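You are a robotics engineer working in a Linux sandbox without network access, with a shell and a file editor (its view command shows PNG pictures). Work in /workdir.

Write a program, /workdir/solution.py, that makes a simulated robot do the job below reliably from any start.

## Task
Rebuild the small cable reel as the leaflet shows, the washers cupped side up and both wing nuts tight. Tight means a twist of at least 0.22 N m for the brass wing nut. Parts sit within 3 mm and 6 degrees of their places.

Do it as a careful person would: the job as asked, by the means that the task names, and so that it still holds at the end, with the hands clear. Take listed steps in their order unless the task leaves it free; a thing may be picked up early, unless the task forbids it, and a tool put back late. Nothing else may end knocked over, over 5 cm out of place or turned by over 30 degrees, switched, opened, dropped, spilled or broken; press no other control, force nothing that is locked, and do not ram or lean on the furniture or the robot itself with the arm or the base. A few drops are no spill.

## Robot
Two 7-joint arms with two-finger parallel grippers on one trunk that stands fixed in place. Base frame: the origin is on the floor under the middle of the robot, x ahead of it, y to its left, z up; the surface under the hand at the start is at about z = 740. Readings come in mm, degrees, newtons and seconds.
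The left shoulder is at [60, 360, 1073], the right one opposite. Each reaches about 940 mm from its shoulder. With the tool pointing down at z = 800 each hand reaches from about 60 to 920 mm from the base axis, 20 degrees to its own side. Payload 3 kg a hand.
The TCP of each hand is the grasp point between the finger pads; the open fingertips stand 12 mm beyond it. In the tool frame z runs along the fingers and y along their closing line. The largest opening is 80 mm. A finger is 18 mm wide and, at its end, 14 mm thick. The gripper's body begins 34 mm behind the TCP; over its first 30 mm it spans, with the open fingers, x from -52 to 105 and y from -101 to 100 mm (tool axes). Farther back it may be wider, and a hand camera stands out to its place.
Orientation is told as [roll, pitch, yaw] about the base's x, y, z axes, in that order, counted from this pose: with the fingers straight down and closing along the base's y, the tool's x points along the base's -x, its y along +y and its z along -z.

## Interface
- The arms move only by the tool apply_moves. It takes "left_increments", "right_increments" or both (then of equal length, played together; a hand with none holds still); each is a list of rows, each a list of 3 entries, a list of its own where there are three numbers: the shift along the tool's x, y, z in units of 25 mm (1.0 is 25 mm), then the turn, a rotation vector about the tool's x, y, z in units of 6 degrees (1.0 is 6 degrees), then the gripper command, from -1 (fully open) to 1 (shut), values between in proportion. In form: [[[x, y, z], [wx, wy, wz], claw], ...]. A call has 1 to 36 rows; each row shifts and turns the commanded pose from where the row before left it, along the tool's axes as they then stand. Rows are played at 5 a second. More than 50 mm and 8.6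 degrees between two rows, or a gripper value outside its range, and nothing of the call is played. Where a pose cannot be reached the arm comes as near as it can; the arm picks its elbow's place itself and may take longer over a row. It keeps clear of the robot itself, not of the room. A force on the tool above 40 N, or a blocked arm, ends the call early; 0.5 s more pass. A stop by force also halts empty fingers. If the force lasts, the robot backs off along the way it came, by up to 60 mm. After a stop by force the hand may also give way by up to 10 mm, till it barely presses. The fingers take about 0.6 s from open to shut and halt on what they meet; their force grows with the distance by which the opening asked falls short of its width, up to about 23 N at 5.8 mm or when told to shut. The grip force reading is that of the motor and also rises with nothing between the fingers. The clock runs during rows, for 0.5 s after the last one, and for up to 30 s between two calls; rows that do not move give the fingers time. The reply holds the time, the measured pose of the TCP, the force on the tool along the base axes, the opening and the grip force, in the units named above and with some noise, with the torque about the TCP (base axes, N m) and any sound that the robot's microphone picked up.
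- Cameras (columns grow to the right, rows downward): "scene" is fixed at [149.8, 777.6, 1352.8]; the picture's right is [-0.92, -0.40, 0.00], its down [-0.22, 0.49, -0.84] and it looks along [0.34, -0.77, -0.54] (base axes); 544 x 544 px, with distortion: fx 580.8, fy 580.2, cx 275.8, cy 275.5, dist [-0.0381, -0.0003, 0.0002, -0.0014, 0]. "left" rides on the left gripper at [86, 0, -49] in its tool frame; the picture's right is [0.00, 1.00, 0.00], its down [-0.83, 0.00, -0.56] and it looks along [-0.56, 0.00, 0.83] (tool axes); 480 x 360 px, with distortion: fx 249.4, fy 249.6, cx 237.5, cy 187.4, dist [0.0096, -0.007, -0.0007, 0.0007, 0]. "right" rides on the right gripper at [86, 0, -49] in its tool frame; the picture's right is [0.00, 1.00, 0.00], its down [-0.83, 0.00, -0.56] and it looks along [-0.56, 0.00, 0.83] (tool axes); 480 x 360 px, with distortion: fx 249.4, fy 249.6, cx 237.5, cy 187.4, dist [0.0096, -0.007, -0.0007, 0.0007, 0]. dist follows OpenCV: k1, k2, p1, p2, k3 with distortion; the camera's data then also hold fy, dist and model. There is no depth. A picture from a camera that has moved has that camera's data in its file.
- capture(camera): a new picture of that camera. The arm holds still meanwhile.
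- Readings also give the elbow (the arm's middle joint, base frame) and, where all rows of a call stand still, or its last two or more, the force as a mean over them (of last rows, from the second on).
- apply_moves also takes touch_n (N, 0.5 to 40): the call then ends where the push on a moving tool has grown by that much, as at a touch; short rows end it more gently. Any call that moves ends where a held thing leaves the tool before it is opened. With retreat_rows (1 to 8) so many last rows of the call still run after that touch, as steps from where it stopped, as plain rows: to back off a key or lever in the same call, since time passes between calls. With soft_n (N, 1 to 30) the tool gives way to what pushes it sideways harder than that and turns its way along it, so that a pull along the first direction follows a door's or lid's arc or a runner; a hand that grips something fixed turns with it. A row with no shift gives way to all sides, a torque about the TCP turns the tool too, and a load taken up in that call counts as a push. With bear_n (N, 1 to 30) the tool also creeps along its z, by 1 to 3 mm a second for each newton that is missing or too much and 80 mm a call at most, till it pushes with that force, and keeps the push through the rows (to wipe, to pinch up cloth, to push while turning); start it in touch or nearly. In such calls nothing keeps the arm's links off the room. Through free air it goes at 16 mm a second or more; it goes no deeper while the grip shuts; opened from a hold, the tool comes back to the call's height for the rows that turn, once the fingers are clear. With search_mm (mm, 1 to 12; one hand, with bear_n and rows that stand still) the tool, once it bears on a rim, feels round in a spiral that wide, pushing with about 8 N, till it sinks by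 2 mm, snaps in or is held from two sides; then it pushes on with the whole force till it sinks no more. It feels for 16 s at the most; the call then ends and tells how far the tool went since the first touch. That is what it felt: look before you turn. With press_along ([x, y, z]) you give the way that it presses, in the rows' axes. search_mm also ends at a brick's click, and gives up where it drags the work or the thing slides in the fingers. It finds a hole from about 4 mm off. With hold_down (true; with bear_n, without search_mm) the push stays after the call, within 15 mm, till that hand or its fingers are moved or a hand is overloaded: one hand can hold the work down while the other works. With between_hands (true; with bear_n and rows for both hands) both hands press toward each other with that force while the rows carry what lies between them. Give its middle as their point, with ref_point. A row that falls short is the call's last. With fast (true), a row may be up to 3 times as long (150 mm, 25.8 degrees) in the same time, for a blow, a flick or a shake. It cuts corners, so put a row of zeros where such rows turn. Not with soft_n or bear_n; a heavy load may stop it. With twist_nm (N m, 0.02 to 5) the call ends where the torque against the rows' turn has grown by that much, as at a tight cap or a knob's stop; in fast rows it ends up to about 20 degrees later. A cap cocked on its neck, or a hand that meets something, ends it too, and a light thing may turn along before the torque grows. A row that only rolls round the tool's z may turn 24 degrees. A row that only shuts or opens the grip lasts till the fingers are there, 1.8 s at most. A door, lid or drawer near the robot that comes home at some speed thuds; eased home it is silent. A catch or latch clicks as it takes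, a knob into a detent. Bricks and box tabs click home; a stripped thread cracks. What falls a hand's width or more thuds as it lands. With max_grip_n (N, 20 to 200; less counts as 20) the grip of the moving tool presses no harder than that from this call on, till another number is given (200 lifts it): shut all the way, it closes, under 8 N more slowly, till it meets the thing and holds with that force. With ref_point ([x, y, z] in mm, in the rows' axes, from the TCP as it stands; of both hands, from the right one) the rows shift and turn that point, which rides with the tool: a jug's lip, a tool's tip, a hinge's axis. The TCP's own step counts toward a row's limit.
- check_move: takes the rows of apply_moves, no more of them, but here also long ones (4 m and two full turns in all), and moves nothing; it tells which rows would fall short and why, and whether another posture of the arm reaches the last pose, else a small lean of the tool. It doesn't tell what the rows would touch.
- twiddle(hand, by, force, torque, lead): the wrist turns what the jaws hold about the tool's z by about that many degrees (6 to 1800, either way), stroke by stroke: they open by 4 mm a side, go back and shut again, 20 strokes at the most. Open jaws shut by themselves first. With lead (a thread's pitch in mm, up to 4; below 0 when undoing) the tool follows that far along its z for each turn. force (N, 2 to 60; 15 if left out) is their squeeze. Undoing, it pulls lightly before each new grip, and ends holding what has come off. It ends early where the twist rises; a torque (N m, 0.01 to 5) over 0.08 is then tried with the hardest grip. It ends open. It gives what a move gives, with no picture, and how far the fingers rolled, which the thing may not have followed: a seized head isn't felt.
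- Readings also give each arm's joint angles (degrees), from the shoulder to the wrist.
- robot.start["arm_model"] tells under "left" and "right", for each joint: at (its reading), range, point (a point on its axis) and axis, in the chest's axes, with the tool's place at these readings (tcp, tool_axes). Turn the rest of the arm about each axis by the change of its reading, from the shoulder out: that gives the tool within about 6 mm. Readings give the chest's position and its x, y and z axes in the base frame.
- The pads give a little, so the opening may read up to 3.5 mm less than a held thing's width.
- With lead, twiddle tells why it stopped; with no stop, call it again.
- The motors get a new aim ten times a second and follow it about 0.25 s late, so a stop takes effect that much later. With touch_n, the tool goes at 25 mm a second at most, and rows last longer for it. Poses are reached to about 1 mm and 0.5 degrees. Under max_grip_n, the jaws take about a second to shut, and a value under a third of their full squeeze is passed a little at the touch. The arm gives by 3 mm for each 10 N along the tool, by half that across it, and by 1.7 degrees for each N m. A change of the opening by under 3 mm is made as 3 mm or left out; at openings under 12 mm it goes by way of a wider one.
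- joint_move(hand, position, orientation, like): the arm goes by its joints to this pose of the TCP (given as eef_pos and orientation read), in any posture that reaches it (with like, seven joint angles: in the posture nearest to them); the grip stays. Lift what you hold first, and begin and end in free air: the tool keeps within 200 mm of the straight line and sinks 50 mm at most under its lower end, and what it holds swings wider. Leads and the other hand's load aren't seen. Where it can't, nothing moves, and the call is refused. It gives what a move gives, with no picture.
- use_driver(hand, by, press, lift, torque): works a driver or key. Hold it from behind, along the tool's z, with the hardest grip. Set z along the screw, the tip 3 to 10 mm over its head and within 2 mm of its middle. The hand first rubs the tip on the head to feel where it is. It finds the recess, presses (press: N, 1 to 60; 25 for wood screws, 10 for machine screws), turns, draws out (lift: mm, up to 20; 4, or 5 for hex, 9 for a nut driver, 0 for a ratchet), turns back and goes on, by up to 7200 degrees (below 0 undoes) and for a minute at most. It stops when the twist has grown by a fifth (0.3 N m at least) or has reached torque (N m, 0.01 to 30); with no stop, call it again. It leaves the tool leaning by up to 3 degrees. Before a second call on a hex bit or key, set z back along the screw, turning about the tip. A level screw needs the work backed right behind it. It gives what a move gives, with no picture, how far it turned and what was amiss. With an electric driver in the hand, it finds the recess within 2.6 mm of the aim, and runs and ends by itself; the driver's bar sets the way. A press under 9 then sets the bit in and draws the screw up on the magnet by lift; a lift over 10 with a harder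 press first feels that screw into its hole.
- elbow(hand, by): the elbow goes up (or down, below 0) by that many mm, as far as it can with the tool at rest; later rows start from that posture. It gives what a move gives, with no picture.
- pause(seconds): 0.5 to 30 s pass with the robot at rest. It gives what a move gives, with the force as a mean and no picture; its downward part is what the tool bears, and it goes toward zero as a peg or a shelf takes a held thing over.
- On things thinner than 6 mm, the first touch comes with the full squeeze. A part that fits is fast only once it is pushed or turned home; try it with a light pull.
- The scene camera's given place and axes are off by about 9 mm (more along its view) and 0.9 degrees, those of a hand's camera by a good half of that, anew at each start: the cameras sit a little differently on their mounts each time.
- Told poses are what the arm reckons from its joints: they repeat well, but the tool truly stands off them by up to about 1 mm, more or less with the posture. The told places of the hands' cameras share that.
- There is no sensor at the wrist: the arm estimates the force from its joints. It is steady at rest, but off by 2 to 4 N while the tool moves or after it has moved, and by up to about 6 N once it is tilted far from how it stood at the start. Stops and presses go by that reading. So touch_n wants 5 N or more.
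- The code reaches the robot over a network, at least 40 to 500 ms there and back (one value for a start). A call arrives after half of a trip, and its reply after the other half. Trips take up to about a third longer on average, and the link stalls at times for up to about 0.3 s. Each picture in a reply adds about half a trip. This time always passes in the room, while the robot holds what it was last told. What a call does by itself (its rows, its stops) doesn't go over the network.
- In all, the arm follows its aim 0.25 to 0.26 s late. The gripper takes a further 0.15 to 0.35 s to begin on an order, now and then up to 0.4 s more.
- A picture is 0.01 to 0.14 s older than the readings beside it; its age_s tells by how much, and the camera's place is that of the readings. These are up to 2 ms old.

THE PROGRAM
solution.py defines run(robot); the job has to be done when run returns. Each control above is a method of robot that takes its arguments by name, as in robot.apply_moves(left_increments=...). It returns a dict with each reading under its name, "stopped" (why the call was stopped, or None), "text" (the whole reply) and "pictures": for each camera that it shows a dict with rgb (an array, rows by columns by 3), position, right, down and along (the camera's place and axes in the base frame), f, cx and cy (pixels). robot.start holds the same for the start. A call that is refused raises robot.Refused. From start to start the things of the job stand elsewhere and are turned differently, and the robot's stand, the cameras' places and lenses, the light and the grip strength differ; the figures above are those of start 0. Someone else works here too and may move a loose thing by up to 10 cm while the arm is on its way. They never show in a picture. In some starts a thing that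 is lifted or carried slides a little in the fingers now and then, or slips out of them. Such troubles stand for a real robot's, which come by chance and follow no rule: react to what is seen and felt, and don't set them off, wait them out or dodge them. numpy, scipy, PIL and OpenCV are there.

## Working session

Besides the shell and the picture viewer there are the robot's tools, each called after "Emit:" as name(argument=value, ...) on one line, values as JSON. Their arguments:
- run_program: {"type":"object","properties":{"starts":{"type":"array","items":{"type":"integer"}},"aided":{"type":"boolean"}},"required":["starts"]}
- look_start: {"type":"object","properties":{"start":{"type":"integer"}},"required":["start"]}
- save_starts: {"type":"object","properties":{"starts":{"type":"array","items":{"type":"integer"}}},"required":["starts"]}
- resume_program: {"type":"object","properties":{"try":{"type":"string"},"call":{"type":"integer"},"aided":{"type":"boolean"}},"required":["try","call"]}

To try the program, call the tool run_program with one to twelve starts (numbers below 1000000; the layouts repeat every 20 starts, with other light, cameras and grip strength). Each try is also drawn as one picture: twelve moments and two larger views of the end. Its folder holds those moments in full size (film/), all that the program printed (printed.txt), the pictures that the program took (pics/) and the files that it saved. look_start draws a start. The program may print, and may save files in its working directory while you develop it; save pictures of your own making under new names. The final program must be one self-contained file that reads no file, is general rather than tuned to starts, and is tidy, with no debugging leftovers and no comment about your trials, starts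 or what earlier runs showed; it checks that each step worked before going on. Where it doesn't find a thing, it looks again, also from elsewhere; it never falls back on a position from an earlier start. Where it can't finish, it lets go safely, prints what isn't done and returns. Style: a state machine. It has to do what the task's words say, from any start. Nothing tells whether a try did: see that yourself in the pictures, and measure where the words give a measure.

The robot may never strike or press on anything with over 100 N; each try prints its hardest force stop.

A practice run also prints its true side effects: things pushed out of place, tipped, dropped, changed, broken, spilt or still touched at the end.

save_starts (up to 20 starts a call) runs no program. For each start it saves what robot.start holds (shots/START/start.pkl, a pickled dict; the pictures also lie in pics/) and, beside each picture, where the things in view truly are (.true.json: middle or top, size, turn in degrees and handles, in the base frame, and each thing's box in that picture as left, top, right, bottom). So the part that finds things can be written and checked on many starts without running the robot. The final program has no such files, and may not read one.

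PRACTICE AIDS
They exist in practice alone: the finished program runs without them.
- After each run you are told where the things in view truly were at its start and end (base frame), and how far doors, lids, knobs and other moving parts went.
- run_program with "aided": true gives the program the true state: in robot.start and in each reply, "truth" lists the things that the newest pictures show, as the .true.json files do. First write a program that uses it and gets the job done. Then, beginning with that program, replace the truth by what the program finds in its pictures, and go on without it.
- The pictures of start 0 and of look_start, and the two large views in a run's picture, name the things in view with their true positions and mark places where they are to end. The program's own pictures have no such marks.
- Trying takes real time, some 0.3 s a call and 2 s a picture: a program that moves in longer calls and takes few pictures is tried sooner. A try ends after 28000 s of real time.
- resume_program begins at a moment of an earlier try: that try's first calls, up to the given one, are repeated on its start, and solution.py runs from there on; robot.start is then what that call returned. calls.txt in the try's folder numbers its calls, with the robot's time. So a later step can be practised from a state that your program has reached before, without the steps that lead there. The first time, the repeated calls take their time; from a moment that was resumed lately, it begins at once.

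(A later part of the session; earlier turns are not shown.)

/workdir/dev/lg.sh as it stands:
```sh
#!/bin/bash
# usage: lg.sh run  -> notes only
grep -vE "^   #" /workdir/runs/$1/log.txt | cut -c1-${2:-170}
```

Emit:
run_program(starts=[0,3,8,9,10,13,14,16], aided=true)

```text
start 0: the program ran to its end; ended at 712 s after 324 calls; force stops 0; side effects: none; picture: runs/041_start0/film.png
truly, at the start (base frame, mm): bolted reel flange middle [456.0, 15.0, 803.0], turned 45.0 degrees; reel stave middle [390.0, 363.0, 801.0], turned 5.0 degrees; reel stave middle [395.0, 295.0, 801.0], turned 5.0 degrees; reel stave middle [401.0, 227.0, 801.0], turned 5.0 degrees; reel stave middle [509.0, 373.0, 801.0], turned 5.0 degrees; reel stave middle [515.0, 305.0, 801.0], turned 5.0 degrees; reel stave middle [521.0, 238.0, 801.0], turned 5.0 degrees; loose reel flange middle [477.0, -260.0, 790.0], turned -90.0 degrees; cupped washer middle [320.0, -178.0, 761.0], turned -90.0 degrees; cupped washer middle [320.0, -230.0, 761.0], turned -90.0 degrees; brass wing nut middle [370.0, -338.0, 757.0], turned 139.0 degrees; brass wing nut middle [320.0, -340.0, 762.0], turned 0.0 degrees; flange board middle [432.0, -260.0, 762.0], turned -90.0 degrees; stave board middle [455.0, 300.0, 750.0], turned -85.0 degrees; leaflet middle [741.0, 78.0, 873.0], turned -93.0 degrees
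truly, at the end (base frame, mm): bolted reel flange middle [456.0, 15.0, 803.0], turned 46.0 degrees; reel stave middle [472.0, -40.0, 797.0], turned -74.0 degrees; reel stave middle [399.0, 30.0, 797.0], turned -14.0 degrees; reel stave middle [497.0, 57.0, 797.0], turned -134.0 degrees; reel stave middle [512.0, 1.0, 797.0], turned 166.0 degrees; reel stave middle [416.0, -27.0, 797.0], turned 46.0 degrees; reel stave middle [440.0, 71.0, 797.0], turned -74.0 degrees; loose reel flange middle [456.0, 15.0, 843.0], turned -134.0 degrees; cupped washer middle [432.0, -9.0, 852.0], turned -111.0 degrees; cupped washer middle [479.0, 40.0, 851.0], turned -104.0 degrees; brass wing nut middle [448.0, -273.0, 791.0], turned 28.0 degrees; brass wing nut middle [320.0, -340.0, 762.0], turned 0.0 degrees; stave board middle [455.0, 300.0, 750.0], turned -85.0 degrees; flange board middle [432.0, -260.0, 762.0], turned -90.0 degrees
TROUBLE take_nut 228 the wing nut is not where it was
TROUBLE take_nut 243 the wing nut is not where it was
TROUBLE take_nut 258 the wing nut is not where it was
TROUBLE take_nut 271 the wing nut is not where it was
TROUBLE take_nut 285 the wing nut is not where it was
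TROUBLE take_nut 301 the wing nut is not where it was
TROUBLE take_nut 314 the wing nut is not where it was
END check_small_parts
Not done: 2 wing nut(s) to tighten, 1 last check to pass

start 3: the program ran to its end; ended at 546 s after 239 calls; force stops 0; side effects: none; picture: runs/041_start3/film.png
truly, at the start (base frame, mm): bolted reel flange middle [615.0, 16.0, 803.0], turned -177.0 degrees; reel stave middle [580.0, 351.0, 801.0], turned 13.0 degrees; reel stave middle [596.0, 285.0, 801.0], turned 13.0 degrees; reel stave middle [612.0, 219.0, 801.0], turned 13.0 degrees; reel stave middle [697.0, 379.0, 801.0], turned 13.0 degrees; reel stave middle [713.0, 313.0, 801.0], turned 13.0 degrees; reel stave middle [729.0, 247.0, 801.0], turned 13.0 degrees; loose reel flange middle [679.0, -261.0, 790.0], turned -90.0 degrees; cupped washer middle [522.0, -180.0, 761.0], turned -90.0 degrees; cupped washer middle [522.0, -232.0, 761.0], turned -90.0 degrees; brass wing nut middle [522.0, -288.0, 762.0], turned 0.0 degrees; brass wing nut middle [651.0, -377.0, 748.0], turned 158.0 degrees; flange board middle [634.0, -261.0, 762.0], turned -90.0 degrees; stave board middle [654.0, 299.0, 750.0], turned -77.0 degrees
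truly, at the end (base frame, mm): bolted reel flange middle [615.0, 17.0, 803.0], turned -177.0 degrees; reel stave middle [588.0, -34.0, 797.0], turned -117.0 degrees; reel stave middle [583.0, 66.0, 797.0], turned -57.0 degrees; reel stave middle [673.0, 20.0, 797.0], turned -177.0 degrees; reel stave middle [741.0, 134.0, 746.0], turned 66.0 degrees; reel stave middle [556.0, 14.0, 797.0], turned 3.0 degrees; reel stave middle [641.0, 69.0, 797.0], turned -117.0 degrees; loose reel flange middle [679.0, -261.0, 790.0], turned -90.0 degrees; cupped washer middle [522.0, -180.0, 761.0], turned -90.0 degrees; cupped washer middle [522.0, -232.0, 761.0], turned -90.0 degrees; brass wing nut middle [522.0, -288.0, 762.0], turned 0.0 degrees; brass wing nut middle [651.0, -377.0, 748.0], turned 158.0 degrees; flange board middle [634.0, -261.0, 762.0], turned -90.0 degrees; stave board middle [654.0, 299.0, 750.0], turned -77.0 degrees
TROUBLE set_stave 77 the left hand did not get through: stopped in row 10 (left hand): the held thing
TROUBLE find_rack 84 a slot is out of sight
TROUBLE find_rack 91 a slot is out of sight
TROUBLE set_stave 167 the left hand did not get through: stopped in row 10 (left hand): the held thing
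TROUBLE find_rack 174 a slot is out of sight
TROUBLE find_rack 181 a slot is out of sight
TROUBLE find_rack 229 a slot is out of sight
END check_staves
Not done: 1 stave(s) to set, 1 top flange to put on, 2 washer(s) to lay, 2 wing nut(s) to tighten, 1 last check to pass

start 8: the program ran to its end; ended at 262 s after 117 calls; force stops 0; side effects: none; picture: runs/041_start8/film.png
truly, at the start (base frame, mm): bolted reel flange middle [460.0, 69.0, 803.0], turned -46.0 degrees; reel stave middle [421.0, 420.0, 801.0], turned 2.0 degrees; reel stave middle [424.0, 353.0, 801.0], turned 2.0 degrees; reel stave middle [426.0, 285.0, 801.0], turned 2.0 degrees; reel stave middle [541.0, 425.0, 801.0], turned 2.0 degrees; reel stave middle [544.0, 357.0, 801.0], turned 2.0 degrees; reel stave middle [546.0, 289.0, 801.0], turned 2.0 degrees; loose reel flange middle [514.0, -201.0, 790.0], turned -90.0 degrees; cupped washer middle [356.0, -120.0, 761.0], turned -90.0 degrees; cupped washer middle [357.0, -172.0, 761.0], turned -90.0 degrees; brass wing nut middle [409.0, -249.0, 757.0], turned 86.0 degrees; brass wing nut middle [368.0, -311.0, 757.0], turned 67.0 degrees; stave board middle [484.0, 355.0, 750.0], turned -88.0 degrees; leaflet middle [798.0, 111.0, 873.0], turned -85.0 degrees; flange board middle [469.0, -201.0, 762.0], turned -90.0 degrees
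truly, at the end (base frame, mm): bolted reel flange middle [460.0, 69.0, 803.0], turned -46.0 degrees; reel stave middle [421.0, 420.0, 801.0], turned 2.0 degrees; reel stave middle [423.0, 353.0, 801.0], turned 0.0 degrees; reel stave middle [380.0, 311.0, 755.0], turned 172.0 degrees; reel stave middle [541.0, 425.0, 801.0], turned 2.0 degrees; reel stave middle [544.0, 357.0, 801.0], turned 2.0 degrees; reel stave middle [546.0, 289.0, 801.0], turned 2.0 degrees; loose reel flange middle [514.0, -201.0, 790.0], turned -90.0 degrees; cupped washer middle [356.0, -120.0, 761.0], turned -90.0 degrees; cupped washer middle [357.0, -172.0, 761.0], turned -90.0 degrees; brass wing nut middle [409.0, -249.0, 757.0], turned 86.0 degrees; brass wing nut middle [368.0, -311.0, 757.0], turned 67.0 degrees; stave board middle [484.0, 355.0, 750.0], turned -88.0 degrees; flange board middle [469.0, -201.0, 762.0], turned -90.0 degrees
TROUBLE set_stave 26 the left hand did not get through: stopped in row 7 (left hand): the held thing 
TROUBLE find_rack 33 a slot is out of sight
TROUBLE find_stave 47 the left hand did not get through: out of reach
TROUBLE find_rack 56 a slot is out of sight
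TROUBLE find_stave 72 the left hand did not get through: out of reach
TROUBLE find_stave 89 the left hand did not get through: out of reach
TROUBLE find_stave 106 the left hand did not get through: out of reach
END check_staves
Not done: 6 stave(s) to set, 1 top flange to put on, 2 washer(s) to lay, 2 wing nut(s) to tighten, 1 last check to pass

start 9: the program ran to its end; ended at 621 s after 317 calls; force stops 0; side effects: none; picture: runs/041_start9/film.png
truly, at the start (base frame, mm): bolted reel flange middle [430.0, 15.0, 803.0], turned 177.0 degrees; reel stave middle [385.0, 395.0, 801.0], turned -7.0 degrees; reel stave middle [376.0, 327.0, 801.0], turned -7.0 degrees; reel stave middle [368.0, 260.0, 801.0], turned -7.0 degrees; reel stave middle [504.0, 380.0, 801.0], turned -7.0 degrees; reel stave middle [496.0, 313.0, 801.0], turned -7.0 degrees; reel stave middle [487.0, 245.0, 801.0], turned -7.0 degrees; loose reel flange middle [469.0, -263.0, 790.0], turned -79.0 degrees; cupped washer middle [300.0, -212.0, 761.0], turned -79.0 degrees; cupped washer middle [309.0, -263.0, 761.0], turned -79.0 degrees; brass wing nut middle [331.0, -352.0, 757.0], turned -70.0 degrees; brass wing nut middle [394.0, -373.0, 757.0], turned -55.0 degrees; stave board middle [436.0, 320.0, 750.0], turned -97.0 degrees; flange board middle [425.0, -272.0, 762.0], turned -79.0 degrees; leaflet middle [738.0, 150.0, 873.0], turned -95.0 degrees
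truly, at the end (base frame, mm): bolted reel flange middle [430.0, 16.0, 803.0], turned 177.0 degrees; reel stave middle [456.0, -35.0, 797.0], turned -63.0 degrees; reel stave middle [372.0, 19.0, 797.0], turned -3.0 degrees; reel stave middle [461.0, 65.0, 797.0], turned -123.0 degrees; reel stave middle [398.0, -32.0, 797.0], turned -123.0 degrees; reel stave middle [403.0, 68.0, 797.0], turned -63.0 degrees; reel stave middle [488.0, 13.0, 797.0], turned 177.0 degrees; loose reel flange middle [429.0, 17.0, 843.0], turned -3.0 degrees; cupped washer middle [396.0, 19.0, 851.0], turned -95.0 degrees; cupped washer middle [463.0, 15.0, 851.0], turned -85.0 degrees; brass wing nut middle [331.0, -353.0, 757.0], turned -70.0 degrees; brass wing nut middle [479.0, -234.0, 791.0], turned -105.0 degrees; stave board middle [436.0, 320.0, 750.0], turned -97.0 degrees; flange board middle [426.0, -272.0, 762.0], turned -79.0 degrees; leaflet middle [738.0, 150.0, 873.0], turned -95.0 degrees
TROUBLE take_nut 220 the wing nut is not where it was
TROUBLE take_nut 235 the wing nut is not where it was
TROUBLE take_nut 249 the wing nut is not where it was
TROUBLE take_nut 263 the wing nut is not where it was
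TROUBLE take_nut 277 the wing nut is not where it was
TROUBLE take_nut 292 the wing nut is not where it was
TROUBLE take_nut 306 the wing nut is not where it was
END check_small_parts
Not done: 2 wing nut(s) to tighten, 1 last check to pass

start 10: the program ran to its end; ended at 350 s after 191 calls; force stops 0; side effects: none; picture: runs/041_start10/film.png
truly, at the start (base frame, mm): bolted reel flange middle [745.0, 25.0, 803.0], turned -67.0 degrees; reel stave middle [660.0, 376.0, 801.0], turned 14.0 degrees; reel stave middle [676.0, 310.0, 801.0], turned 14.0 degrees; reel stave middle [692.0, 244.0, 801.0], turned 14.0 degrees; reel stave middle [776.0, 404.0, 801.0], turned 14.0 degrees; reel stave middle [792.0, 338.0, 801.0], turned 14.0 degrees; reel stave middle [808.0, 272.0, 801.0], turned 14.0 degrees; loose reel flange middle [777.0, -260.0, 790.0], turned -90.0 degrees; cupped washer middle [620.0, -178.0, 761.0], turned -90.0 degrees; cupped washer middle [620.0, -230.0, 761.0], turned -90.0 degrees; brass wing nut middle [711.0, -376.0, 748.0], turned -149.0 degrees; brass wing nut middle [654.0, -353.0, 757.0], turned 107.0 degrees; flange board middle [732.0, -260.0, 762.0], turned -90.0 degrees; stave board middle [734.0, 324.0, 750.0], turned -76.0 degrees
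truly, at the end (base frame, mm): bolted reel flange middle [744.0, 25.0, 803.0], turned -67.0 degrees; reel stave middle [686.0, 32.0, 797.0], turned -7.0 degrees; reel stave middle [780.0, 71.0, 797.0], turned -127.0 degrees; reel stave middle [764.0, -22.0, 797.0], turned -67.0 degrees; reel stave middle [709.0, -21.0, 797.0], turned 53.0 degrees; reel stave middle [721.0, 79.0, 797.0], turned -67.0 degrees; reel stave middle [802.0, 17.0, 797.0], turned -7.0 degrees; loose reel flange middle [767.0, -53.0, 820.0], turned -70.0 degrees; cupped washer middle [620.0, -178.0, 761.0], turned -90.0 degrees; cupped washer middle [620.0, -230.0, 761.0], turned -90.0 degrees; brass wing nut middle [711.0, -376.0, 748.0], turned -149.0 degrees; brass wing nut middle [653.0, -351.0, 757.0], turned 107.0 degrees; stave board middle [734.0, 324.0, 750.0], turned -76.0 degrees; flange board middle [732.0, -260.0, 762.0], turned -90.0 degrees
TROUBLE set_top 133 the hands did not get through: out of reach
TROUBLE check_top 135 the hands did not get through: out of reach
TROUBLE check_top 137 the right hand did not get through: out of reach
TROUBLE check_top 139 the right hand did not get through: out of reach
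TROUBLE check_top 153 the loose flange is not to be seen
TROUBLE check_top 167 the loose flange is not to be seen
TROUBLE check_top 181 the loose flange is not to be seen
END check_top
Not done: 1 top flange to put on, 2 washer(s) to lay, 2 wing nut(s) to tighten, 1 last check to pass

start 13: the program ran to its end; ended at 1357 s after 692 calls; force stops 0; side effects: none; picture: runs/041_start13/film.png
truly, at the start (base frame, mm): bolted reel flange middle [541.0, 10.0, 803.0], turned -174.0 degrees; reel stave middle [504.0, 387.0, 801.0], turned -3.0 degrees; reel stave middle [501.0, 319.0, 801.0], turned -3.0 degrees; reel stave middle [498.0, 251.0, 801.0], turned -3.0 degrees; reel stave middle [624.0, 382.0, 801.0], turned -3.0 degrees; reel stave middle [621.0, 314.0, 801.0], turned -3.0 degrees; reel stave middle [618.0, 246.0, 801.0], turned -3.0 degrees; loose reel flange middle [578.0, -236.0, 790.0], turned -85.0 degrees; cupped washer middle [414.0, -167.0, 761.0], turned -85.0 degrees; cupped washer middle [419.0, -219.0, 761.0], turned -85.0 degrees; brass wing nut middle [423.0, -275.0, 762.0], turned 5.0 degrees; brass wing nut middle [428.0, -329.0, 762.0], turned 5.0 degrees; stave board middle [561.0, 317.0, 750.0], turned -93.0 degrees; flange board middle [533.0, -240.0, 762.0], turned -85.0 degrees; leaflet middle [820.0, -41.0, 873.0], turned -86.0 degrees
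truly, at the end (base frame, mm): bolted reel flange middle [509.0, 7.0, 803.0], turned 71.0 degrees; reel stave middle [471.0, 50.0, 797.0], turned 131.0 degrees; reel stave middle [566.0, 18.0, 797.0], turned -169.0 degrees; reel stave middle [490.0, -48.0, 797.0], turned 71.0 degrees; reel stave middle [452.0, -5.0, 797.0], turned -169.0 degrees; reel stave middle [527.0, 61.0, 797.0], turned -109.0 degrees; reel stave middle [547.0, -37.0, 797.0], turned 131.0 degrees; loose reel flange middle [509.0, 6.0, 843.0], turned 71.0 degrees; cupped washer middle [520.0, 38.0, 851.0], turned 139.0 degrees; cupped washer middle [498.0, -26.0, 851.0], turned 138.0 degrees; brass wing nut middle [498.0, -25.0, 861.0], turned 118.0 degrees; brass wing nut middle [520.0, 39.0, 861.0], turned -125.0 degrees; flange board middle [533.0, -240.0, 762.0], turned -85.0 degrees; stave board middle [561.0, 317.0, 750.0], turned -93.0 degrees
TROUBLE run_down 567 the wing nut is not where it was
TROUBLE find_washer 586 no washer is to be seen
TROUBLE find_washer 605 no washer is to be seen
TROUBLE find_washer 624 no washer is to be seen
TROUBLE find_washer 643 no washer is to be seen
TROUBLE find_washer 662 no washer is to be seen
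TROUBLE find_washer 681 no washer is to be seen
END check_small_parts
Not done: 2 washer(s) to lay, 1 wing nut(s) to tighten, 1 last check to pass

start 14: the program ran to its end; ended at 603 s after 330 calls; force stops 0; side effects: none; picture: runs/041_start14/film.png
truly, at the start (base frame, mm): bolted reel flange middle [620.0, -7.0, 803.0], turned -171.0 degrees; reel stave middle [560.0, 320.0, 801.0], turned 2.0 degrees; reel stave middle [563.0, 252.0, 801.0], turned 2.0 degrees; reel stave middle [566.0, 184.0, 801.0], turned 2.0 degrees; reel stave middle [680.0, 324.0, 801.0], turned 2.0 degrees; reel stave middle [683.0, 256.0, 801.0], turned 2.0 degrees; reel stave middle [686.0, 188.0, 801.0], turned 2.0 degrees; loose reel flange middle [670.0, -259.0, 790.0], turned -90.0 degrees; cupped washer middle [513.0, -178.0, 761.0], turned -90.0 degrees; cupped washer middle [513.0, -230.0, 761.0], turned -90.0 degrees; brass wing nut middle [560.0, -293.0, 757.0], turned -76.0 degrees; brass wing nut middle [513.0, -340.0, 762.0], turned 0.0 degrees; flange board middle [625.0, -259.0, 762.0], turned -90.0 degrees; stave board middle [623.0, 254.0, 750.0], turned -88.0 degrees
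truly, at the end (base frame, mm): bolted reel flange middle [620.0, -7.0, 803.0], turned -171.0 degrees; reel stave middle [599.0, -61.0, 797.0], turned -111.0 degrees; reel stave middle [583.0, 38.0, 797.0], turned -51.0 degrees; reel stave middle [677.0, 1.0, 797.0], turned -171.0 degrees; reel stave middle [656.0, -52.0, 797.0], turned -51.0 degrees; reel stave middle [562.0, -16.0, 797.0], turned 9.0 degrees; reel stave middle [641.0, 47.0, 797.0], turned -111.0 degrees; loose reel flange middle [620.0, -7.0, 843.0], turned -171.0 degrees; cupped washer middle [586.0, -12.0, 851.0], turned -111.0 degrees; cupped washer middle [653.0, -2.0, 851.0], turned -104.0 degrees; brass wing nut middle [649.0, -237.0, 791.0], turned -40.0 degrees; brass wing nut middle [513.0, -340.0, 762.0], turned 0.0 degrees; flange board middle [625.0, -259.0, 762.0], turned -90.0 degrees; stave board middle [623.0, 254.0, 750.0], turned -88.0 degrees
TROUBLE take_nut 238 the wing nut is not where it was
TROUBLE take_nut 251 the wing nut is not where it was
TROUBLE take_nut 265 the wing nut is not where it was
TROUBLE take_nut 278 the wing nut is not where it was
TROUBLE take_nut 292 the wing nut is not where it was
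TROUBLE take_nut 306 the wing nut is not where it was
TROUBLE take_nut 319 the wing nut is not where it was
END check_small_parts
Not done: 2 wing nut(s) to tighten, 1 last check to pass

start 16: the program ran to its end; ended at 464 s after 242 calls; force stops 6, the hardest at 43 N; side effects: none; picture: runs/041_start16/film.png
truly, at the start (base frame, mm): bolted reel flange middle [385.0, -83.0, 803.0], turned -62.0 degrees; reel stave middle [394.0, 295.0, 801.0], turned -8.0 degrees; reel stave middle [384.0, 227.0, 801.0], turned -8.0 degrees; reel stave middle [375.0, 160.0, 801.0], turned -8.0 degrees; reel stave middle [513.0, 278.0, 801.0], turned -8.0 degrees; reel stave middle [503.0, 210.0, 801.0], turned -8.0 degrees; reel stave middle [493.0, 143.0, 801.0], turned -8.0 degrees; loose reel flange middle [510.0, -349.0, 790.0], turned -89.0 degrees; cupped washer middle [351.0, -271.0, 761.0], turned -89.0 degrees; cupped washer middle [352.0, -323.0, 761.0], turned -89.0 degrees; brass wing nut middle [349.0, -445.0, 757.0], turned 157.0 degrees; brass wing nut middle [415.0, -442.0, 757.0], turned 168.0 degrees; leaflet middle [733.0, -8.0, 873.0], turned -91.0 degrees; stave board middle [444.0, 219.0, 750.0], turned -98.0 degrees; flange board middle [465.0, -350.0, 762.0], turned -89.0 degrees
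truly, at the end (base frame, mm): bolted reel flange middle [385.0, -83.0, 803.0], turned -62.0 degrees; reel stave middle [326.0, -80.0, 797.0], turned -2.0 degrees; reel stave middle [416.0, -34.0, 797.0], turned -122.0 degrees; reel stave middle [412.0, -135.0, 797.0], turned 118.0 degrees; reel stave middle [354.0, -132.0, 797.0], turned -123.0 degrees; reel stave middle [358.0, -31.0, 797.0], turned -62.0 degrees; reel stave middle [443.0, -85.0, 797.0], turned 178.0 degrees; loose reel flange middle [510.0, -349.0, 790.0], turned -89.0 degrees; cupped washer middle [351.0, -271.0, 761.0], turned -89.0 degrees; cupped washer middle [352.0, -323.0, 761.0], turned -89.0 degrees; brass wing nut middle [349.0, -445.0, 757.0], turned 157.0 degrees; brass wing nut middle [415.0, -442.0, 757.0], turned 168.0 degrees; flange board middle [465.0, -350.0, 762.0], turned -89.0 degrees; stave board middle [444.0, 219.0, 750.0], turned -98.0 degrees
TROUBLE take_top 123 the left hand did not get through: stopped in row 9 (right hand): the force on t
TROUBLE take_top 138 the left hand did not get through: stopped in row 8 (left hand): the force on th
TROUBLE take_top 153 the left hand did not get through: stopped in row 8 (right hand): the force on t
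TROUBLE take_top 168 the left hand did not get through: stopped in row 10 (right hand): the force on 
TROUBLE take_top 183 the left hand did not get through: stopped in row 9 (left hand): the force on th
TROUBLE take_top 198 the left hand did not get through: stopped in row 9 (left hand): the force on th
TROUBLE set_top 232 the top flange is not where it should be
END check_top
Not done: 1 top flange to put on, 2 washer(s) to lay, 2 wing nut(s) to tighten, 1 last check to pass
```

```bash
cd /workdir; for r in 0 9 14; do echo "== $r"; dev/lg.sh 041_start$r 150 | sed -n '/STATE lay_nut/,/TROUBLE/p' | head -14; done
```

```text
== 0
STATE lay_nut after call 196
   NEW 197 brass wing nut [ 369. -336.  783.] 134.0 91
  put 0.08 [ 505.38 -269.5   799.66] [ -1.33  -0.01 150.  ] 369.6 3.0
  check every row is in reach
  down [-0.28 -0.6  -2.86]
STATE take_nut after call 204
   NEW 206 brass wing nut [ 506. -270.  792.] -27.0 90
  nut found [ 506.38 -269.63  790.95] 90.56 -26.34 0.29 0.02976626
  nut grip 55.98 [ 507.15 -268.06  796.38] 0.0 16.5 6.5 lay_nut
  nut seen [-0.24  0.   -0.68] 0.023720434
  down [-0.28  0.19  1.32]
  gap 15.5
STATE lay_nut after call 214
  put 2.78 [ 447.71 -269.88  800.29] [-0.24 -0.   30.  ] 316.7 4.17
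== 9
STATE lay_nut after call 206
   NEW 207 brass wing nut [ 393. -371.  782.] -58.0 90
  put 2.61 [ 480.49 -235.26  798.53] [-0.07 -0.   80.  ] 356.83 2.5
  check every row is in reach
  down [ 0.51 -0.04 -1.43]
STATE take_nut after call 214
   NEW 216 brass wing nut [ 479. -234.  791.] -105.0 90
  nut found [ 479.55 -234.64  791.68] 88.83 -105.77 0.42 0.024246493
  nut grip -29.47 [ 472.51 -231.04  795.07] 35.18 38.6 8.0 stand_nut
  nut seen [ 1.52 -1.04 -2.42] 0.3426548
TROUBLE take_nut the wing nut is not where it was
== 14
STATE lay_nut after call 223
   NEW 224 brass wing nut [ 560. -291.  781.] -76.0 90
  put 0.04 [ 651.53 -236.16  799.28] [  0.13   0.   140.  ] 521.0 3.21
  check every row is in reach
  down [ 0.27 -0.24 -0.98]
STATE take_nut after call 231
   NEW 233 brass wing nut [ 649. -237.  791.] -40.0 90
  nut found [ 649.46 -236.85  789.62] 89.54 -39.92 0.38 0.02253613
  nut grip -30.72 [ 644.23 -241.72  791.75] 33.89 38.6 9.5 stand_nut
      >> right hand out of reach, approached as far as the arm can: row 1
  nut seen [ 1.9   1.12 -2.11] 0.37573072
TROUBLE take_nut the wing nut is not where it was
```

```bash
cd /workdir; cat src/h_nuts.py | sed -n 1,125p
```

```text
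    # ------------------------------------------------------------ wing nuts

    def find_nut(self):
        for view in self.searching():
            relief = self.relief()
            places = [relief.hit(view, pixel, 8.0) for pixel, _ in brass_patches(view, 40)]
            places = [p for p in places if not self.is_on_bolt(p, self.nuts_on) and p[0] < self.base.pos[0] + 260.0]
            dbg("  nuts", places)
            if places:
                places.sort(key=lambda p: norm(p - self.stand_top))
                self.place, self.beside = places[0], [disc(p + 14 * UP, NUT_SPAN / 2) for p in places[1:]]
                return "take_nut"
        raise Trouble("no wing nut is to be seen")

    def nut_grips(self, nut):
        """Ways to take the nut from above: cost, tool pose, width, opening, how far the fingers reach past it, and the next state."""
        hand, relief = self.right, self.relief(*self.beside)
        tips = ((-NUT_SPAN / 2, 0, WING_TIP_HEIGHT), (NUT_SPAN / 2, 0, WING_TIP_HEIGHT))
        leans = (0, -8, -14, -20, -26) if nut.tilt > 12 else (0,)
        ways = [(tips, 9.0, offset, roll, lean, 2 * abs(offset) + 10 * (1 - roll)) for offset in (0, -4, 4) for roll in (1.0, 0.5, 0.0) for lean in leans]
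        if 70 < nut.tilt < 105:
            ways += [(((0, 0, 0), (0, 0, 16.5)), spare, 0, 0.0, 0, 36 - spare) for spare in (16.0, 11.0)]
        if nut.tilt > 30:
            ways += [(((side * 20.3, 0, 14.2), (side * 12.0, 0, 20.4)), 9.0, 0, 0.0, 0, 45) for side in (-1, 1)]
        for (ends, spare, offset, roll, lean, bother), flip in itertools.product(ways, (90, -90)):
            a, b = nut.out(ends)
            axes = tool_axes((0, 0, heading(b - a) + flip))
            along = (b - a) @ axes
            axes = axes @ turn(roll=np.clip(roll * math.degrees(math.atan(along[2] / along[1])), -35, 35)) @ turn(pitch=lean)
            width, askew = np.abs((b - a) @ axes)[1:]
            deepest = Pose((a + b) / 2, axes) @ Pose((offset, 0, askew / 2 + 10.0 - FINGERTIP))
            depth = next((d for d in np.arange(10.0, 2.4, -0.5) if relief.room(deepest.backed(10.0 - d), width, width + spare) >= 0), None)
            if depth is None:
                continue
            errand, pitch = "lay_nut", upright_pitch(nut.axes[:, 2] @ axes)
            if ends is tips and -20 < pitch < STEEPEST_PITCH + 26:
                errand = "set_nut" if nut.tilt < 12 else "stand_nut"
                bother += 0.8 * max(0.0, pitch - STEEPEST_PITCH - 10)
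            tool = deepest.backed(10.0 - depth)
            cost = bother + 70 * (errand == "lay_nut") + 0.2 * abs(lean) + 2 * askew - 6 * min(depth, 6.0) + hand.strain(tool)
            yield cost, tool, width, width + spare, depth, errand

    def take_nut(self):
        hand = self.right
        nut = find_nut([self.close_view(self.place, yaw) for yaw in (-45, 45)], self.place)
        grips = list(self.nut_grips(nut))
        if not grips:
            raise Trouble("there is no room to take the wing nut")
        cost, tool, width, opening, depth, errand = min(grips, key=lambda grip: grip[0])
        dbg("  nut grip", cost, tool.pos, 180 - tool.tilt, width, depth, errand)
        hand.set_gap(opening)
        self.go_over(hand, tool.backed(32))
        seen, misfit = fit_nut([Silhouette(hand.look(), nut.out(NUT_MIDDLE), 10.0)], nut, (1, 1, 1, 2, 2, 2))
        dbg("  nut seen", seen.pos - nut.pos, misfit)
        if misfit > 0.3:
            raise Trouble("the wing nut is not where it was")
        tool = tool.shifted(at_height(seen.out(NUT_MIDDLE) - nut.out(NUT_MIDDLE), 0))
        hand.steer(tool.backed(depth + 16))
        hand.feel(tool.backed(-1.0 if depth < 5 else 0.7), 2.0, 5.0)
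        dbg("  down", hand.true_pos - tool.pos)
        if hand.true_pos[2] > tool.pos[2] + max(2.0, depth - 2.0):
            raise Trouble("the fingers met something over the wing nut")
        self.grip(hand, seen, width, errand)
        dbg("  gap", hand.gap)
        hand.go(hand.aim.backed(10), hand.aim.backed(10).raised(15), step=10)
        return errand

    def close_view(self, place, yaw):
        hand, relief = self.right, self.relief()
        tool = hand.viewpoint(place, 150, hand.easy_yaw(place) + yaw, 30)
        while relief.room(tool, hand.gap) < 10.0:
            tool = tool.shifted(-10.0 * tool.axes @ CAMERA_AXIS)
        self.go_over(hand, tool)
        return hand.look()

    def sight_held_nut(self, view):
        """Corrects the nut's place in the hand, if enough of it shows."""
        guess = view.tool @ self.held
        if view.hand.gap < 3.0:
            raise Trouble("the wing nut has left the fingers")
        if self.width > NUT_SPAN - 5.0:
            nut, misfit = fit_nut([Silhouette(view, guess.out(NUT_MIDDLE), 20.0)], guess, (2, 2, 2, 8, 8, 8) if guess.tilt > 12 else (1, 1, 1, 1, 1, 1))
            held = view.tool.inverse() @ nut
            dbg("  held nut", held.pos, held.axes[:, 2], held.axes[:, 0], misfit)
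            if misfit < 0.35:
                self.held = held

    def lay_nut(self):
        """Lays the nut on the stand with its lower wing over the edge, where the fingers get at the tips of both wings."""
        hand, relief = self.right, self.relief()
        self.sight_held_nut(hand.look())
        bore = TOOL_DOWN @ self.held.axes[:, 2]
        axes = spin(np.cross(bore, UP) / norm(np.cross(bore, UP)) * np.clip(-math.degrees(math.asin(bore[2])), -30, 30)) @ TOOL_DOWN
        plans = []
        for yaw in range(0, 360, 10):
            tool = Pose((0, 0, 0), turn(yaw=yaw) @ axes)
            nut = tool @ self.held
            wing = -np.sign(nut.axes[2, 0]) * nut.axes[:, 0]
            tool = tool.shifted(self.stand_top + (STAND_RADIUS - 12.5) * toward(heading(wing)) + 8 * UP - nut.out((0, 0, 14)))
            down = -np.sign(nut.axes[2, 1]) * nut.axes[:, 1]
            regrip = np.c_[nut.axes[:, 2], np.cross(down, nut.axes[:, 2]), down] @ turn(pitch=-20)
            regrip = Pose((tool @ self.held).out((0, 0, WING_TIP_HEIGHT)), regrip)
            plans.append((2 * hand.strain(regrip) + max(0.0, -5.0 - relief.room(regrip, 50.0)), tool))
        return self.put_nut_on_stand(plans)

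    def put_nut_on_stand(self, plans):
        self.place = self.lower_onto_stand(plans, NUT_PARTS[0], np.vstack(NUT_PARTS)).out(NUT_MIDDLE)
        return "take_nut"

    def stand_nut(self):
        self.sight_held_nut(self.right.look())
        return self.put_nut_on_stand(self.tipping_plans(min(STEEPEST_PITCH, upright_pitch(self.held.axes[:, 2])), 20.0))

    def set_nut(self):
        hand, number = self.right, min({0, 1} - set(self.nuts_on))
        yaw = hand.easy_yaw(self.base.pos) + 15
        self.held = Pose(self.held.pos, [[0, 1, 0], [1, 0, 0], [0, 0, -1]])
        self.sight_held_nut(hand.look())
        self.go_over(hand, self.over_bolt(number, 28, yaw))
        view = hand.look()
        self.sight_held_nut(view)
        self.sight_reel(view, [block(view.tool @ self.held, (-20, -9, -1), (20, 9, 22))])
        hand.steer(self.over_bolt(number, 12, yaw))
        self.slip_over(hand, lambda rise: self.over_bolt(number, rise, yaw), 3.0, -2.0, -4.0, 5.0)
```

```bash
cd /workdir && wc -l src/*.py && cat src/a_motion.py
```

```text
   351 src/a_motion.py
   290 src/b_vision.py
   395 src/c_parts.py
    92 src/c_parts2.py
   195 src/d_job.py
   210 src/e_staves.py
   131 src/f_top.py
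   197 src/g_washers.py
   236 src/h_nuts.py
    49 src/i_run.py
  2146 total
"""Rebuilds the small cable reel: six staves, top flange, two washers, two wing nuts."""
import itertools
import math
from contextlib import suppress
from functools import partial

import cv2
import numpy as np
from scipy.ndimage import map_coordinates
from scipy.spatial.transform import Rotation

UP = np.array([0.0, 0.0, 1.0])
TOOL_DOWN = np.diag([-1.0, 1.0, -1.0])
CAMERA_PLACE = np.array([86.0, 0.0, -49.0])
CAMERA_AXIS = np.array([-0.562, 0.0, 0.827])
CAMERA_SLANT = 34.2
SHOULDER = {"left": np.array([60.0, 360.0, 1073.0]), "right": np.array([60.0, -360.0, 1073.0])}
FINGERTIP, FINGER_WIDTH = 12.0, 18.0
WRIST_BEHIND, WRIST_ASIDE, WRIST_RADIUS, EASY_STRETCH = 207.0, 88.0, 80.0, 690.0


class Trouble(Exception):
    """A step did not work out."""


def vec(*values):
    return np.array(values, float)


def norm(v):
    return float(np.linalg.norm(v))


def wrap(angle, period=360.0):
    return (angle + period / 2) % period - period / 2


def heading(v):
    return math.degrees(math.atan2(v[1], v[0]))


def toward(angle):
    return vec(math.cos(math.radians(angle)), math.sin(math.radians(angle)), 0.0)


def turn(roll=0.0, pitch=0.0, yaw=0.0):
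    return Rotation.from_euler("xyz", [roll, pitch, yaw], degrees=True).as_matrix()


def spin(rotvec):
    return Rotation.from_rotvec(rotvec, degrees=True).as_matrix()


def rotvec_of(matrix):
    return Rotation.from_matrix(matrix).as_rotvec(degrees=True)


def tool_axes(angles):
    return turn(*angles) @ TOOL_DOWN


def angles_of(axes, near_yaw):
    angles = Rotation.from_matrix(axes @ TOOL_DOWN).as_euler("xyz", degrees=True)
    angles[2] = near_yaw + wrap(angles[2] - near_yaw)
    return angles


def at_height(p, z):
    return vec(p[0], p[1], z)


def off_segment(p, a, b):
    """How far p is from the line between a and b."""
    part = np.clip((p - a) @ (b - a) / ((b - a) @ (b - a)), 0.0, 1.0)
    return norm(p - a - part * (b - a))


class Link:
    """The robot and its newest readings."""

    def __init__(self, robot):
        self.robot = robot
        self.reading = dict(robot.start)
        self.stopped = None

    def call(self, name, **arguments):
        try:
            reply = getattr(self.robot, name)(**arguments)
        except self.robot.Refused as refusal:
            reply = {"stopped": f"refused: {refusal}", "text": ""}
        self.reading.update(reply)
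        self.stopped = reply["stopped"] or ("out of reach" if "out of reach" in reply["text"] else None)
        return reply


class Hand:
    """One arm. Keeps the commanded pose; its yaw counts on past a full turn, as the wrist does."""

    def __init__(self, link, side):
        self.link, self.side = link, side
        self.camera_fix, self.colour_cast = np.zeros(6), np.zeros(3, np.float32)
        self.angles = np.zeros(3)
        self.claw = -1.0
        self.angles[2] = self.wrist_yaw()
        self.sync()
        self.mount = self.tool.inverse() @ camera_pose(link.reading["pictures"][side])

    def read(self, name):
        return np.array(self.link.reading[f"{self.side}_{name}"], float)

    @property
    def gap(self):
        return float(self.read("finger_gap"))

    @property
    def true_pos(self):
        return self.read("eef_pos")

    @property
    def true_axes(self):
        return tool_axes(self.read("orientation"))

    @property
    def tool(self):
        return Pose(self.true_pos, self.true_axes)

    @property
    def aim(self):
        return Pose(self.pos, self.axes)

    @property
    def axes(self):
        return tool_axes(self.angles)

    def bearing(self, p):
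        return heading(np.asarray(p) - SHOULDER[self.side])

    def wrist_yaw(self):
        sign = 1 if self.side == "left" else -1
        return self.bearing(self.true_pos) + sign * self.read("joint angles")[6]

    def easy_yaw(self, p):
        """The yaw at which the wrist is in the middle of its range, with the tool at p."""
        return self.bearing(p) + (-45.0 if self.side == "left" else 45.0)

    def far_yaw(self, p):
        """The yaw at which the camera is on the far side of the hand, where it can look straight down on far things."""
        return self.bearing(p) + (-160.0 if self.side == "left" else 160.0)

    def stretch(self, pose):
        """How far the wrist is from the shoulder with the tool in this pose."""
        along = pose.axes[:, 2]
        arm = pose.pos - WRIST_BEHIND * along - SHOULDER[self.side]
        aside = arm - (arm @ along) * along
        return norm(arm - WRIST_ASIDE * aside / max(norm(aside), 1e-6))

    def angles_for(self, pose):
        return angles_of(pose.axes, self.easy_yaw(pose.pos))

    def strain(self, *poses):
        """How awkward the worst of these tool poses is; above 100 it is hardly in reach."""
        costs = []
        for pose in poses:
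            twist = abs(self.angles_for(pose)[2] - self.easy_yaw(pose.pos))
            outward = math.degrees(math.asin(pose.axes[:, 2] @ toward(self.bearing(pose.pos))))
            wrist_bend = max(0.0, 0.14 * (norm((pose.pos - SHOULDER[self.side])[:2]) - 330.0))
            costs.append(2.5 * max(0.0, self.stretch(pose) - 665.0) + 0.02 * twist + 10.0 * max(0.0, twist - 143.0) + max(0.0, outward - wrist_bend))
        return max(costs)

    def sync(self):
        self.pos = self.true_pos
        self.angles = angles_of(self.true_axes, self.angles[2])

    def row_to(self, pos, angles):
        """The row that leads to this pose, which becomes the commanded one."""
        axes = self.axes
        row = [list(axes.T @ (pos - self.pos) / 25.0), list(rotvec_of(axes.T @ tool_axes(angles)) / 6.0), self.claw]
        self.pos, self.angles = np.array(pos, float), np.array(angles, float)
        return row

    def rows_to(self, pos=None, angles=None, step=40.0, count=None):
        p0, a0 = self.pos, self.angles
        shift = np.zeros(3) if pos is None else np.asarray(pos, float) - p0
        swing = np.zeros(3) if angles is None else np.asarray(angles, float) - a0
        if count is None:
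            count = max(1, math.ceil(norm(shift) / step), math.ceil((abs(swing[0]) + norm(swing[1:])) / 8.3))
        return [self.row_to(p0 + shift * k / count, a0 + swing * k / count) for k in range(1, count + 1)]

    def still(self, count=1):
        return [[[0.0, 0.0, 0.0], [0.0, 0.0, 0.0], self.claw] for _ in range(count)]

    def play(self, rows, **options):
        """Plays the rows; True if all of them ran and were reached."""
        for first in range(0, len(rows), 36):
            self.link.call("apply_moves", **{f"{self.side}_increments": rows[first:first + 36]}, **options)
            if self.link.stopped:
                self.angles[2] = self.wrist_yaw()
                self.sync()
                return False
        return True

    def rows_through(self, poses, step=40.0):
        return [row for pose in poses for row in self.rows_to(pose.pos, self.angles_for(pose), step)]

    def go(self, *poses, step=40.0):
        """Goes through free air by way of these poses."""
        if not self.play(self.rows_through(poses, step) + self.still(2)):
            raise Trouble(f"the {self.side} hand did not get through: {self.link.stopped}")

    def reaches(self, *poses):
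        """Whether the arm would get through these poses; nothing moves."""
        before = self.pos, self.angles
        rows = [row for pose in poses for row in self.rows_to(pose.pos, self.angles_for(pose), count=36 // len(poses))]
        self.pos, self.angles = before
        reply = self.link.call("check_move", **{f"{self.side}_increments": rows})
        dbg("  check", reply["text"][:200])
        return not any("fall short" in key for key in reply)

    def led(self, pose):
        """The pose to ask for so as to get to this one, if the arm goes on lagging as it does now."""
        return Pose(pose.pos + self.pos - self.true_pos, self.axes @ self.true_axes.T @ pose.axes)

    def steer(self, pose, step=10.0):
        self.go(self.led(pose), step=step)

    def feel(self, pose, step=4.0, force=8.0):
        """Goes slowly to the pose; False if it meets something on the way."""
        return self.play(self.rows_through([self.led(pose)], step), touch_n=force)

    def travel(self, pose, height):
        """Goes up to the height, across, and down to the pose."""
        way = [self.aim.at(height)] if self.pos[2] < height - 5 else []
        way += [self.drawn_in(pose.at(height))] if pose.pos[2] < height - 5 else []
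        self.go(*way, pose)
        self.raise_elbow()

    def is_close(self, p):
        """Whether the arm has to fold up tight for this place."""
        return norm((p - SHOULDER[self.side])[:2]) < 370.0

    def raise_elbow(self):
        """An elbow that has swung far to one side may meet the robot's trunk or a wall."""
        elbow = self.read("elbow") - SHOULDER[self.side]
        leftward = np.cross(toward(self.bearing(self.tool.backed(WRIST_BEHIND).pos)), elbow)[2]
        inward = leftward if self.side == "right" else -leftward
        if inward < -50.0 or (inward > 110.0 and not self.is_close(self.pos)):
            self.link.call("elbow", hand=self.side, by=200)

    def unwind(self, lowest):
        """Folding up winds the first and third joints against each other, after which the elbow swings wide; turns them back."""
        if abs(self.read("joint angles")[2]) > 55.0:
            self.go(self.aim.at(max(self.pos[2], lowest)))
            bearing, yaw = self.bearing(self.pos), self.angles[2]
            station = at_height(SHOULDER[self.side] + 550.0 * toward(bearing), lowest + 90.0)
            like = [bearing, 7.0, 0.0, 122.0, 0.0, 51.0, yaw - bearing if self.side == "left" else bearing - yaw]
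            self.link.call("joint_move", hand=self.side, position=list(station), orientation=[0.0, 0.0, wrap(yaw)], like=like)
            self.angles[2] = self.wrist_yaw()
            self.sync()

    def drawn_in(self, pose):
        """The pose, shifted toward the shoulder if it is too far away."""
        while self.stretch(pose) > EASY_STRETCH:
            pose = pose.shifted(-5.0 * toward(self.bearing(pose.pos)))
        return pose

    def set_gap(self, gap):
        self.claw = float(np.clip(1.0 - gap / 40.0, -1.0, 1.0))

    def open_to(self, gap):
        self.set_gap(gap)
        self.play(self.still())

    def look(self):
        picture = self.link.call("capture", camera=self.side)["pictures"][self.side]
        return View(picture, self)

    def viewpoint(self, target, distance, yaw, slant):
        """The pose from which the camera sees the target from that far, slanting that much from straight down.

        If that is too far away, the view leans toward the shoulder.
        """
        for lean in range(0, 31, 2):
            axes = spin(lean * np.cross(toward(self.bearing(target)), UP)) @ tool_axes((0.0, CAMERA_SLANT - slant, yaw))
            pose = Pose(target - axes @ (distance * CAMERA_AXIS + CAMERA_PLACE), axes)
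            if self.stretch(pose) <= EASY_STRETCH:
                break
        return self.drawn_in(pose)

    def look_at(self, target, distance, yaw, slant, height=None):
        pose = self.viewpoint(target, distance, yaw, slant)
        self.travel(pose, pose.pos[2] if height is None else height)
        return self.look()


class Pair:
    """Both open hands at opposite sides of a flange's rim; they move as if the flange were between them."""

    def __init__(self, hands, grips, flange, spread, half_turn):
        self.hands, self.grips, self.half_turn = hands, grips, half_turn
        self.link = hands[0].link
        self.aim, self.spread = flange, spread

    def tools(self, flange, spread):
        return [flange @ grip.shifted(spread * toward(heading(grip.pos))) for grip in self.grips]

    def middle(self, places):
        """Where the flange is with the tools at these places."""
        tools = [tool.pos for tool in self.tools(self.aim, self.spread)]
        swing = wrap(heading(places[0] - places[1]) - heading(tools[0] - tools[1]))
        return self.aim.shifted(np.mean(places, 0) - np.mean(tools, 0)).turned(swing)

    @property
    def flange(self):
        return self.middle([hand.true_pos for hand in self.hands])

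    @property
    def squeeze(self):
        """By how much each hand is kept from coming nearer to the other."""
        left, right = self.hands
        return (norm(left.true_pos - right.true_pos) - norm(left.pos - right.pos)) / 2

    def led(self, flange):
        """The pose to ask for so as to get the flange there, if the arms go on lagging as they do now."""
        return flange.shifted(self.aim.pos - self.flange.pos).turned(wrap(self.aim.yaw - self.flange.yaw))

    def carry(self, *flanges, spread=None, step=15.0, **options):
        """True if the hands got there."""
        rows = {hand: [] for hand in self.hands}
        for flange in flanges:
            shift, swing = flange.pos - self.aim.pos, wrap(flange.yaw - self.aim.yaw)
            widen = 0.0 if spread is None else spread - self.spread
            count = max(1, math.ceil(max(norm(shift), abs(widen), 3.0 * abs(swing)) / step))
            for part in np.arange(1, count + 1) / count:
                between = Pose(self.aim.pos + part * shift, yaw=self.aim.yaw + part * swing)
                for hand, tool in zip(self.hands, self.tools(between, self.spread + part * widen)):
                    rows[hand].append(hand.row_to(tool.pos, angles_of(tool.axes, hand.angles[2])))
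            self.aim, self.spread = flange, self.spread + widen
        for hand in self.hands:
            rows[hand] += hand.still(2)
        for first in range(0, len(rows[self.hands[0]]), 36):
            self.link.call("apply_moves", **{f"{hand.side}_increments": rows[hand][first:first + 36] for hand in self.hands}, **options)
            if self.link.stopped:
                for hand in self.hands:
                    hand.sync()
                self.aim = self.flange
                return False
        return True

    def go(self, *flanges, **options):
        if not self.carry(*flanges, **options):
            raise Trouble(f"the hands did not get through: {self.link.stopped}")
```

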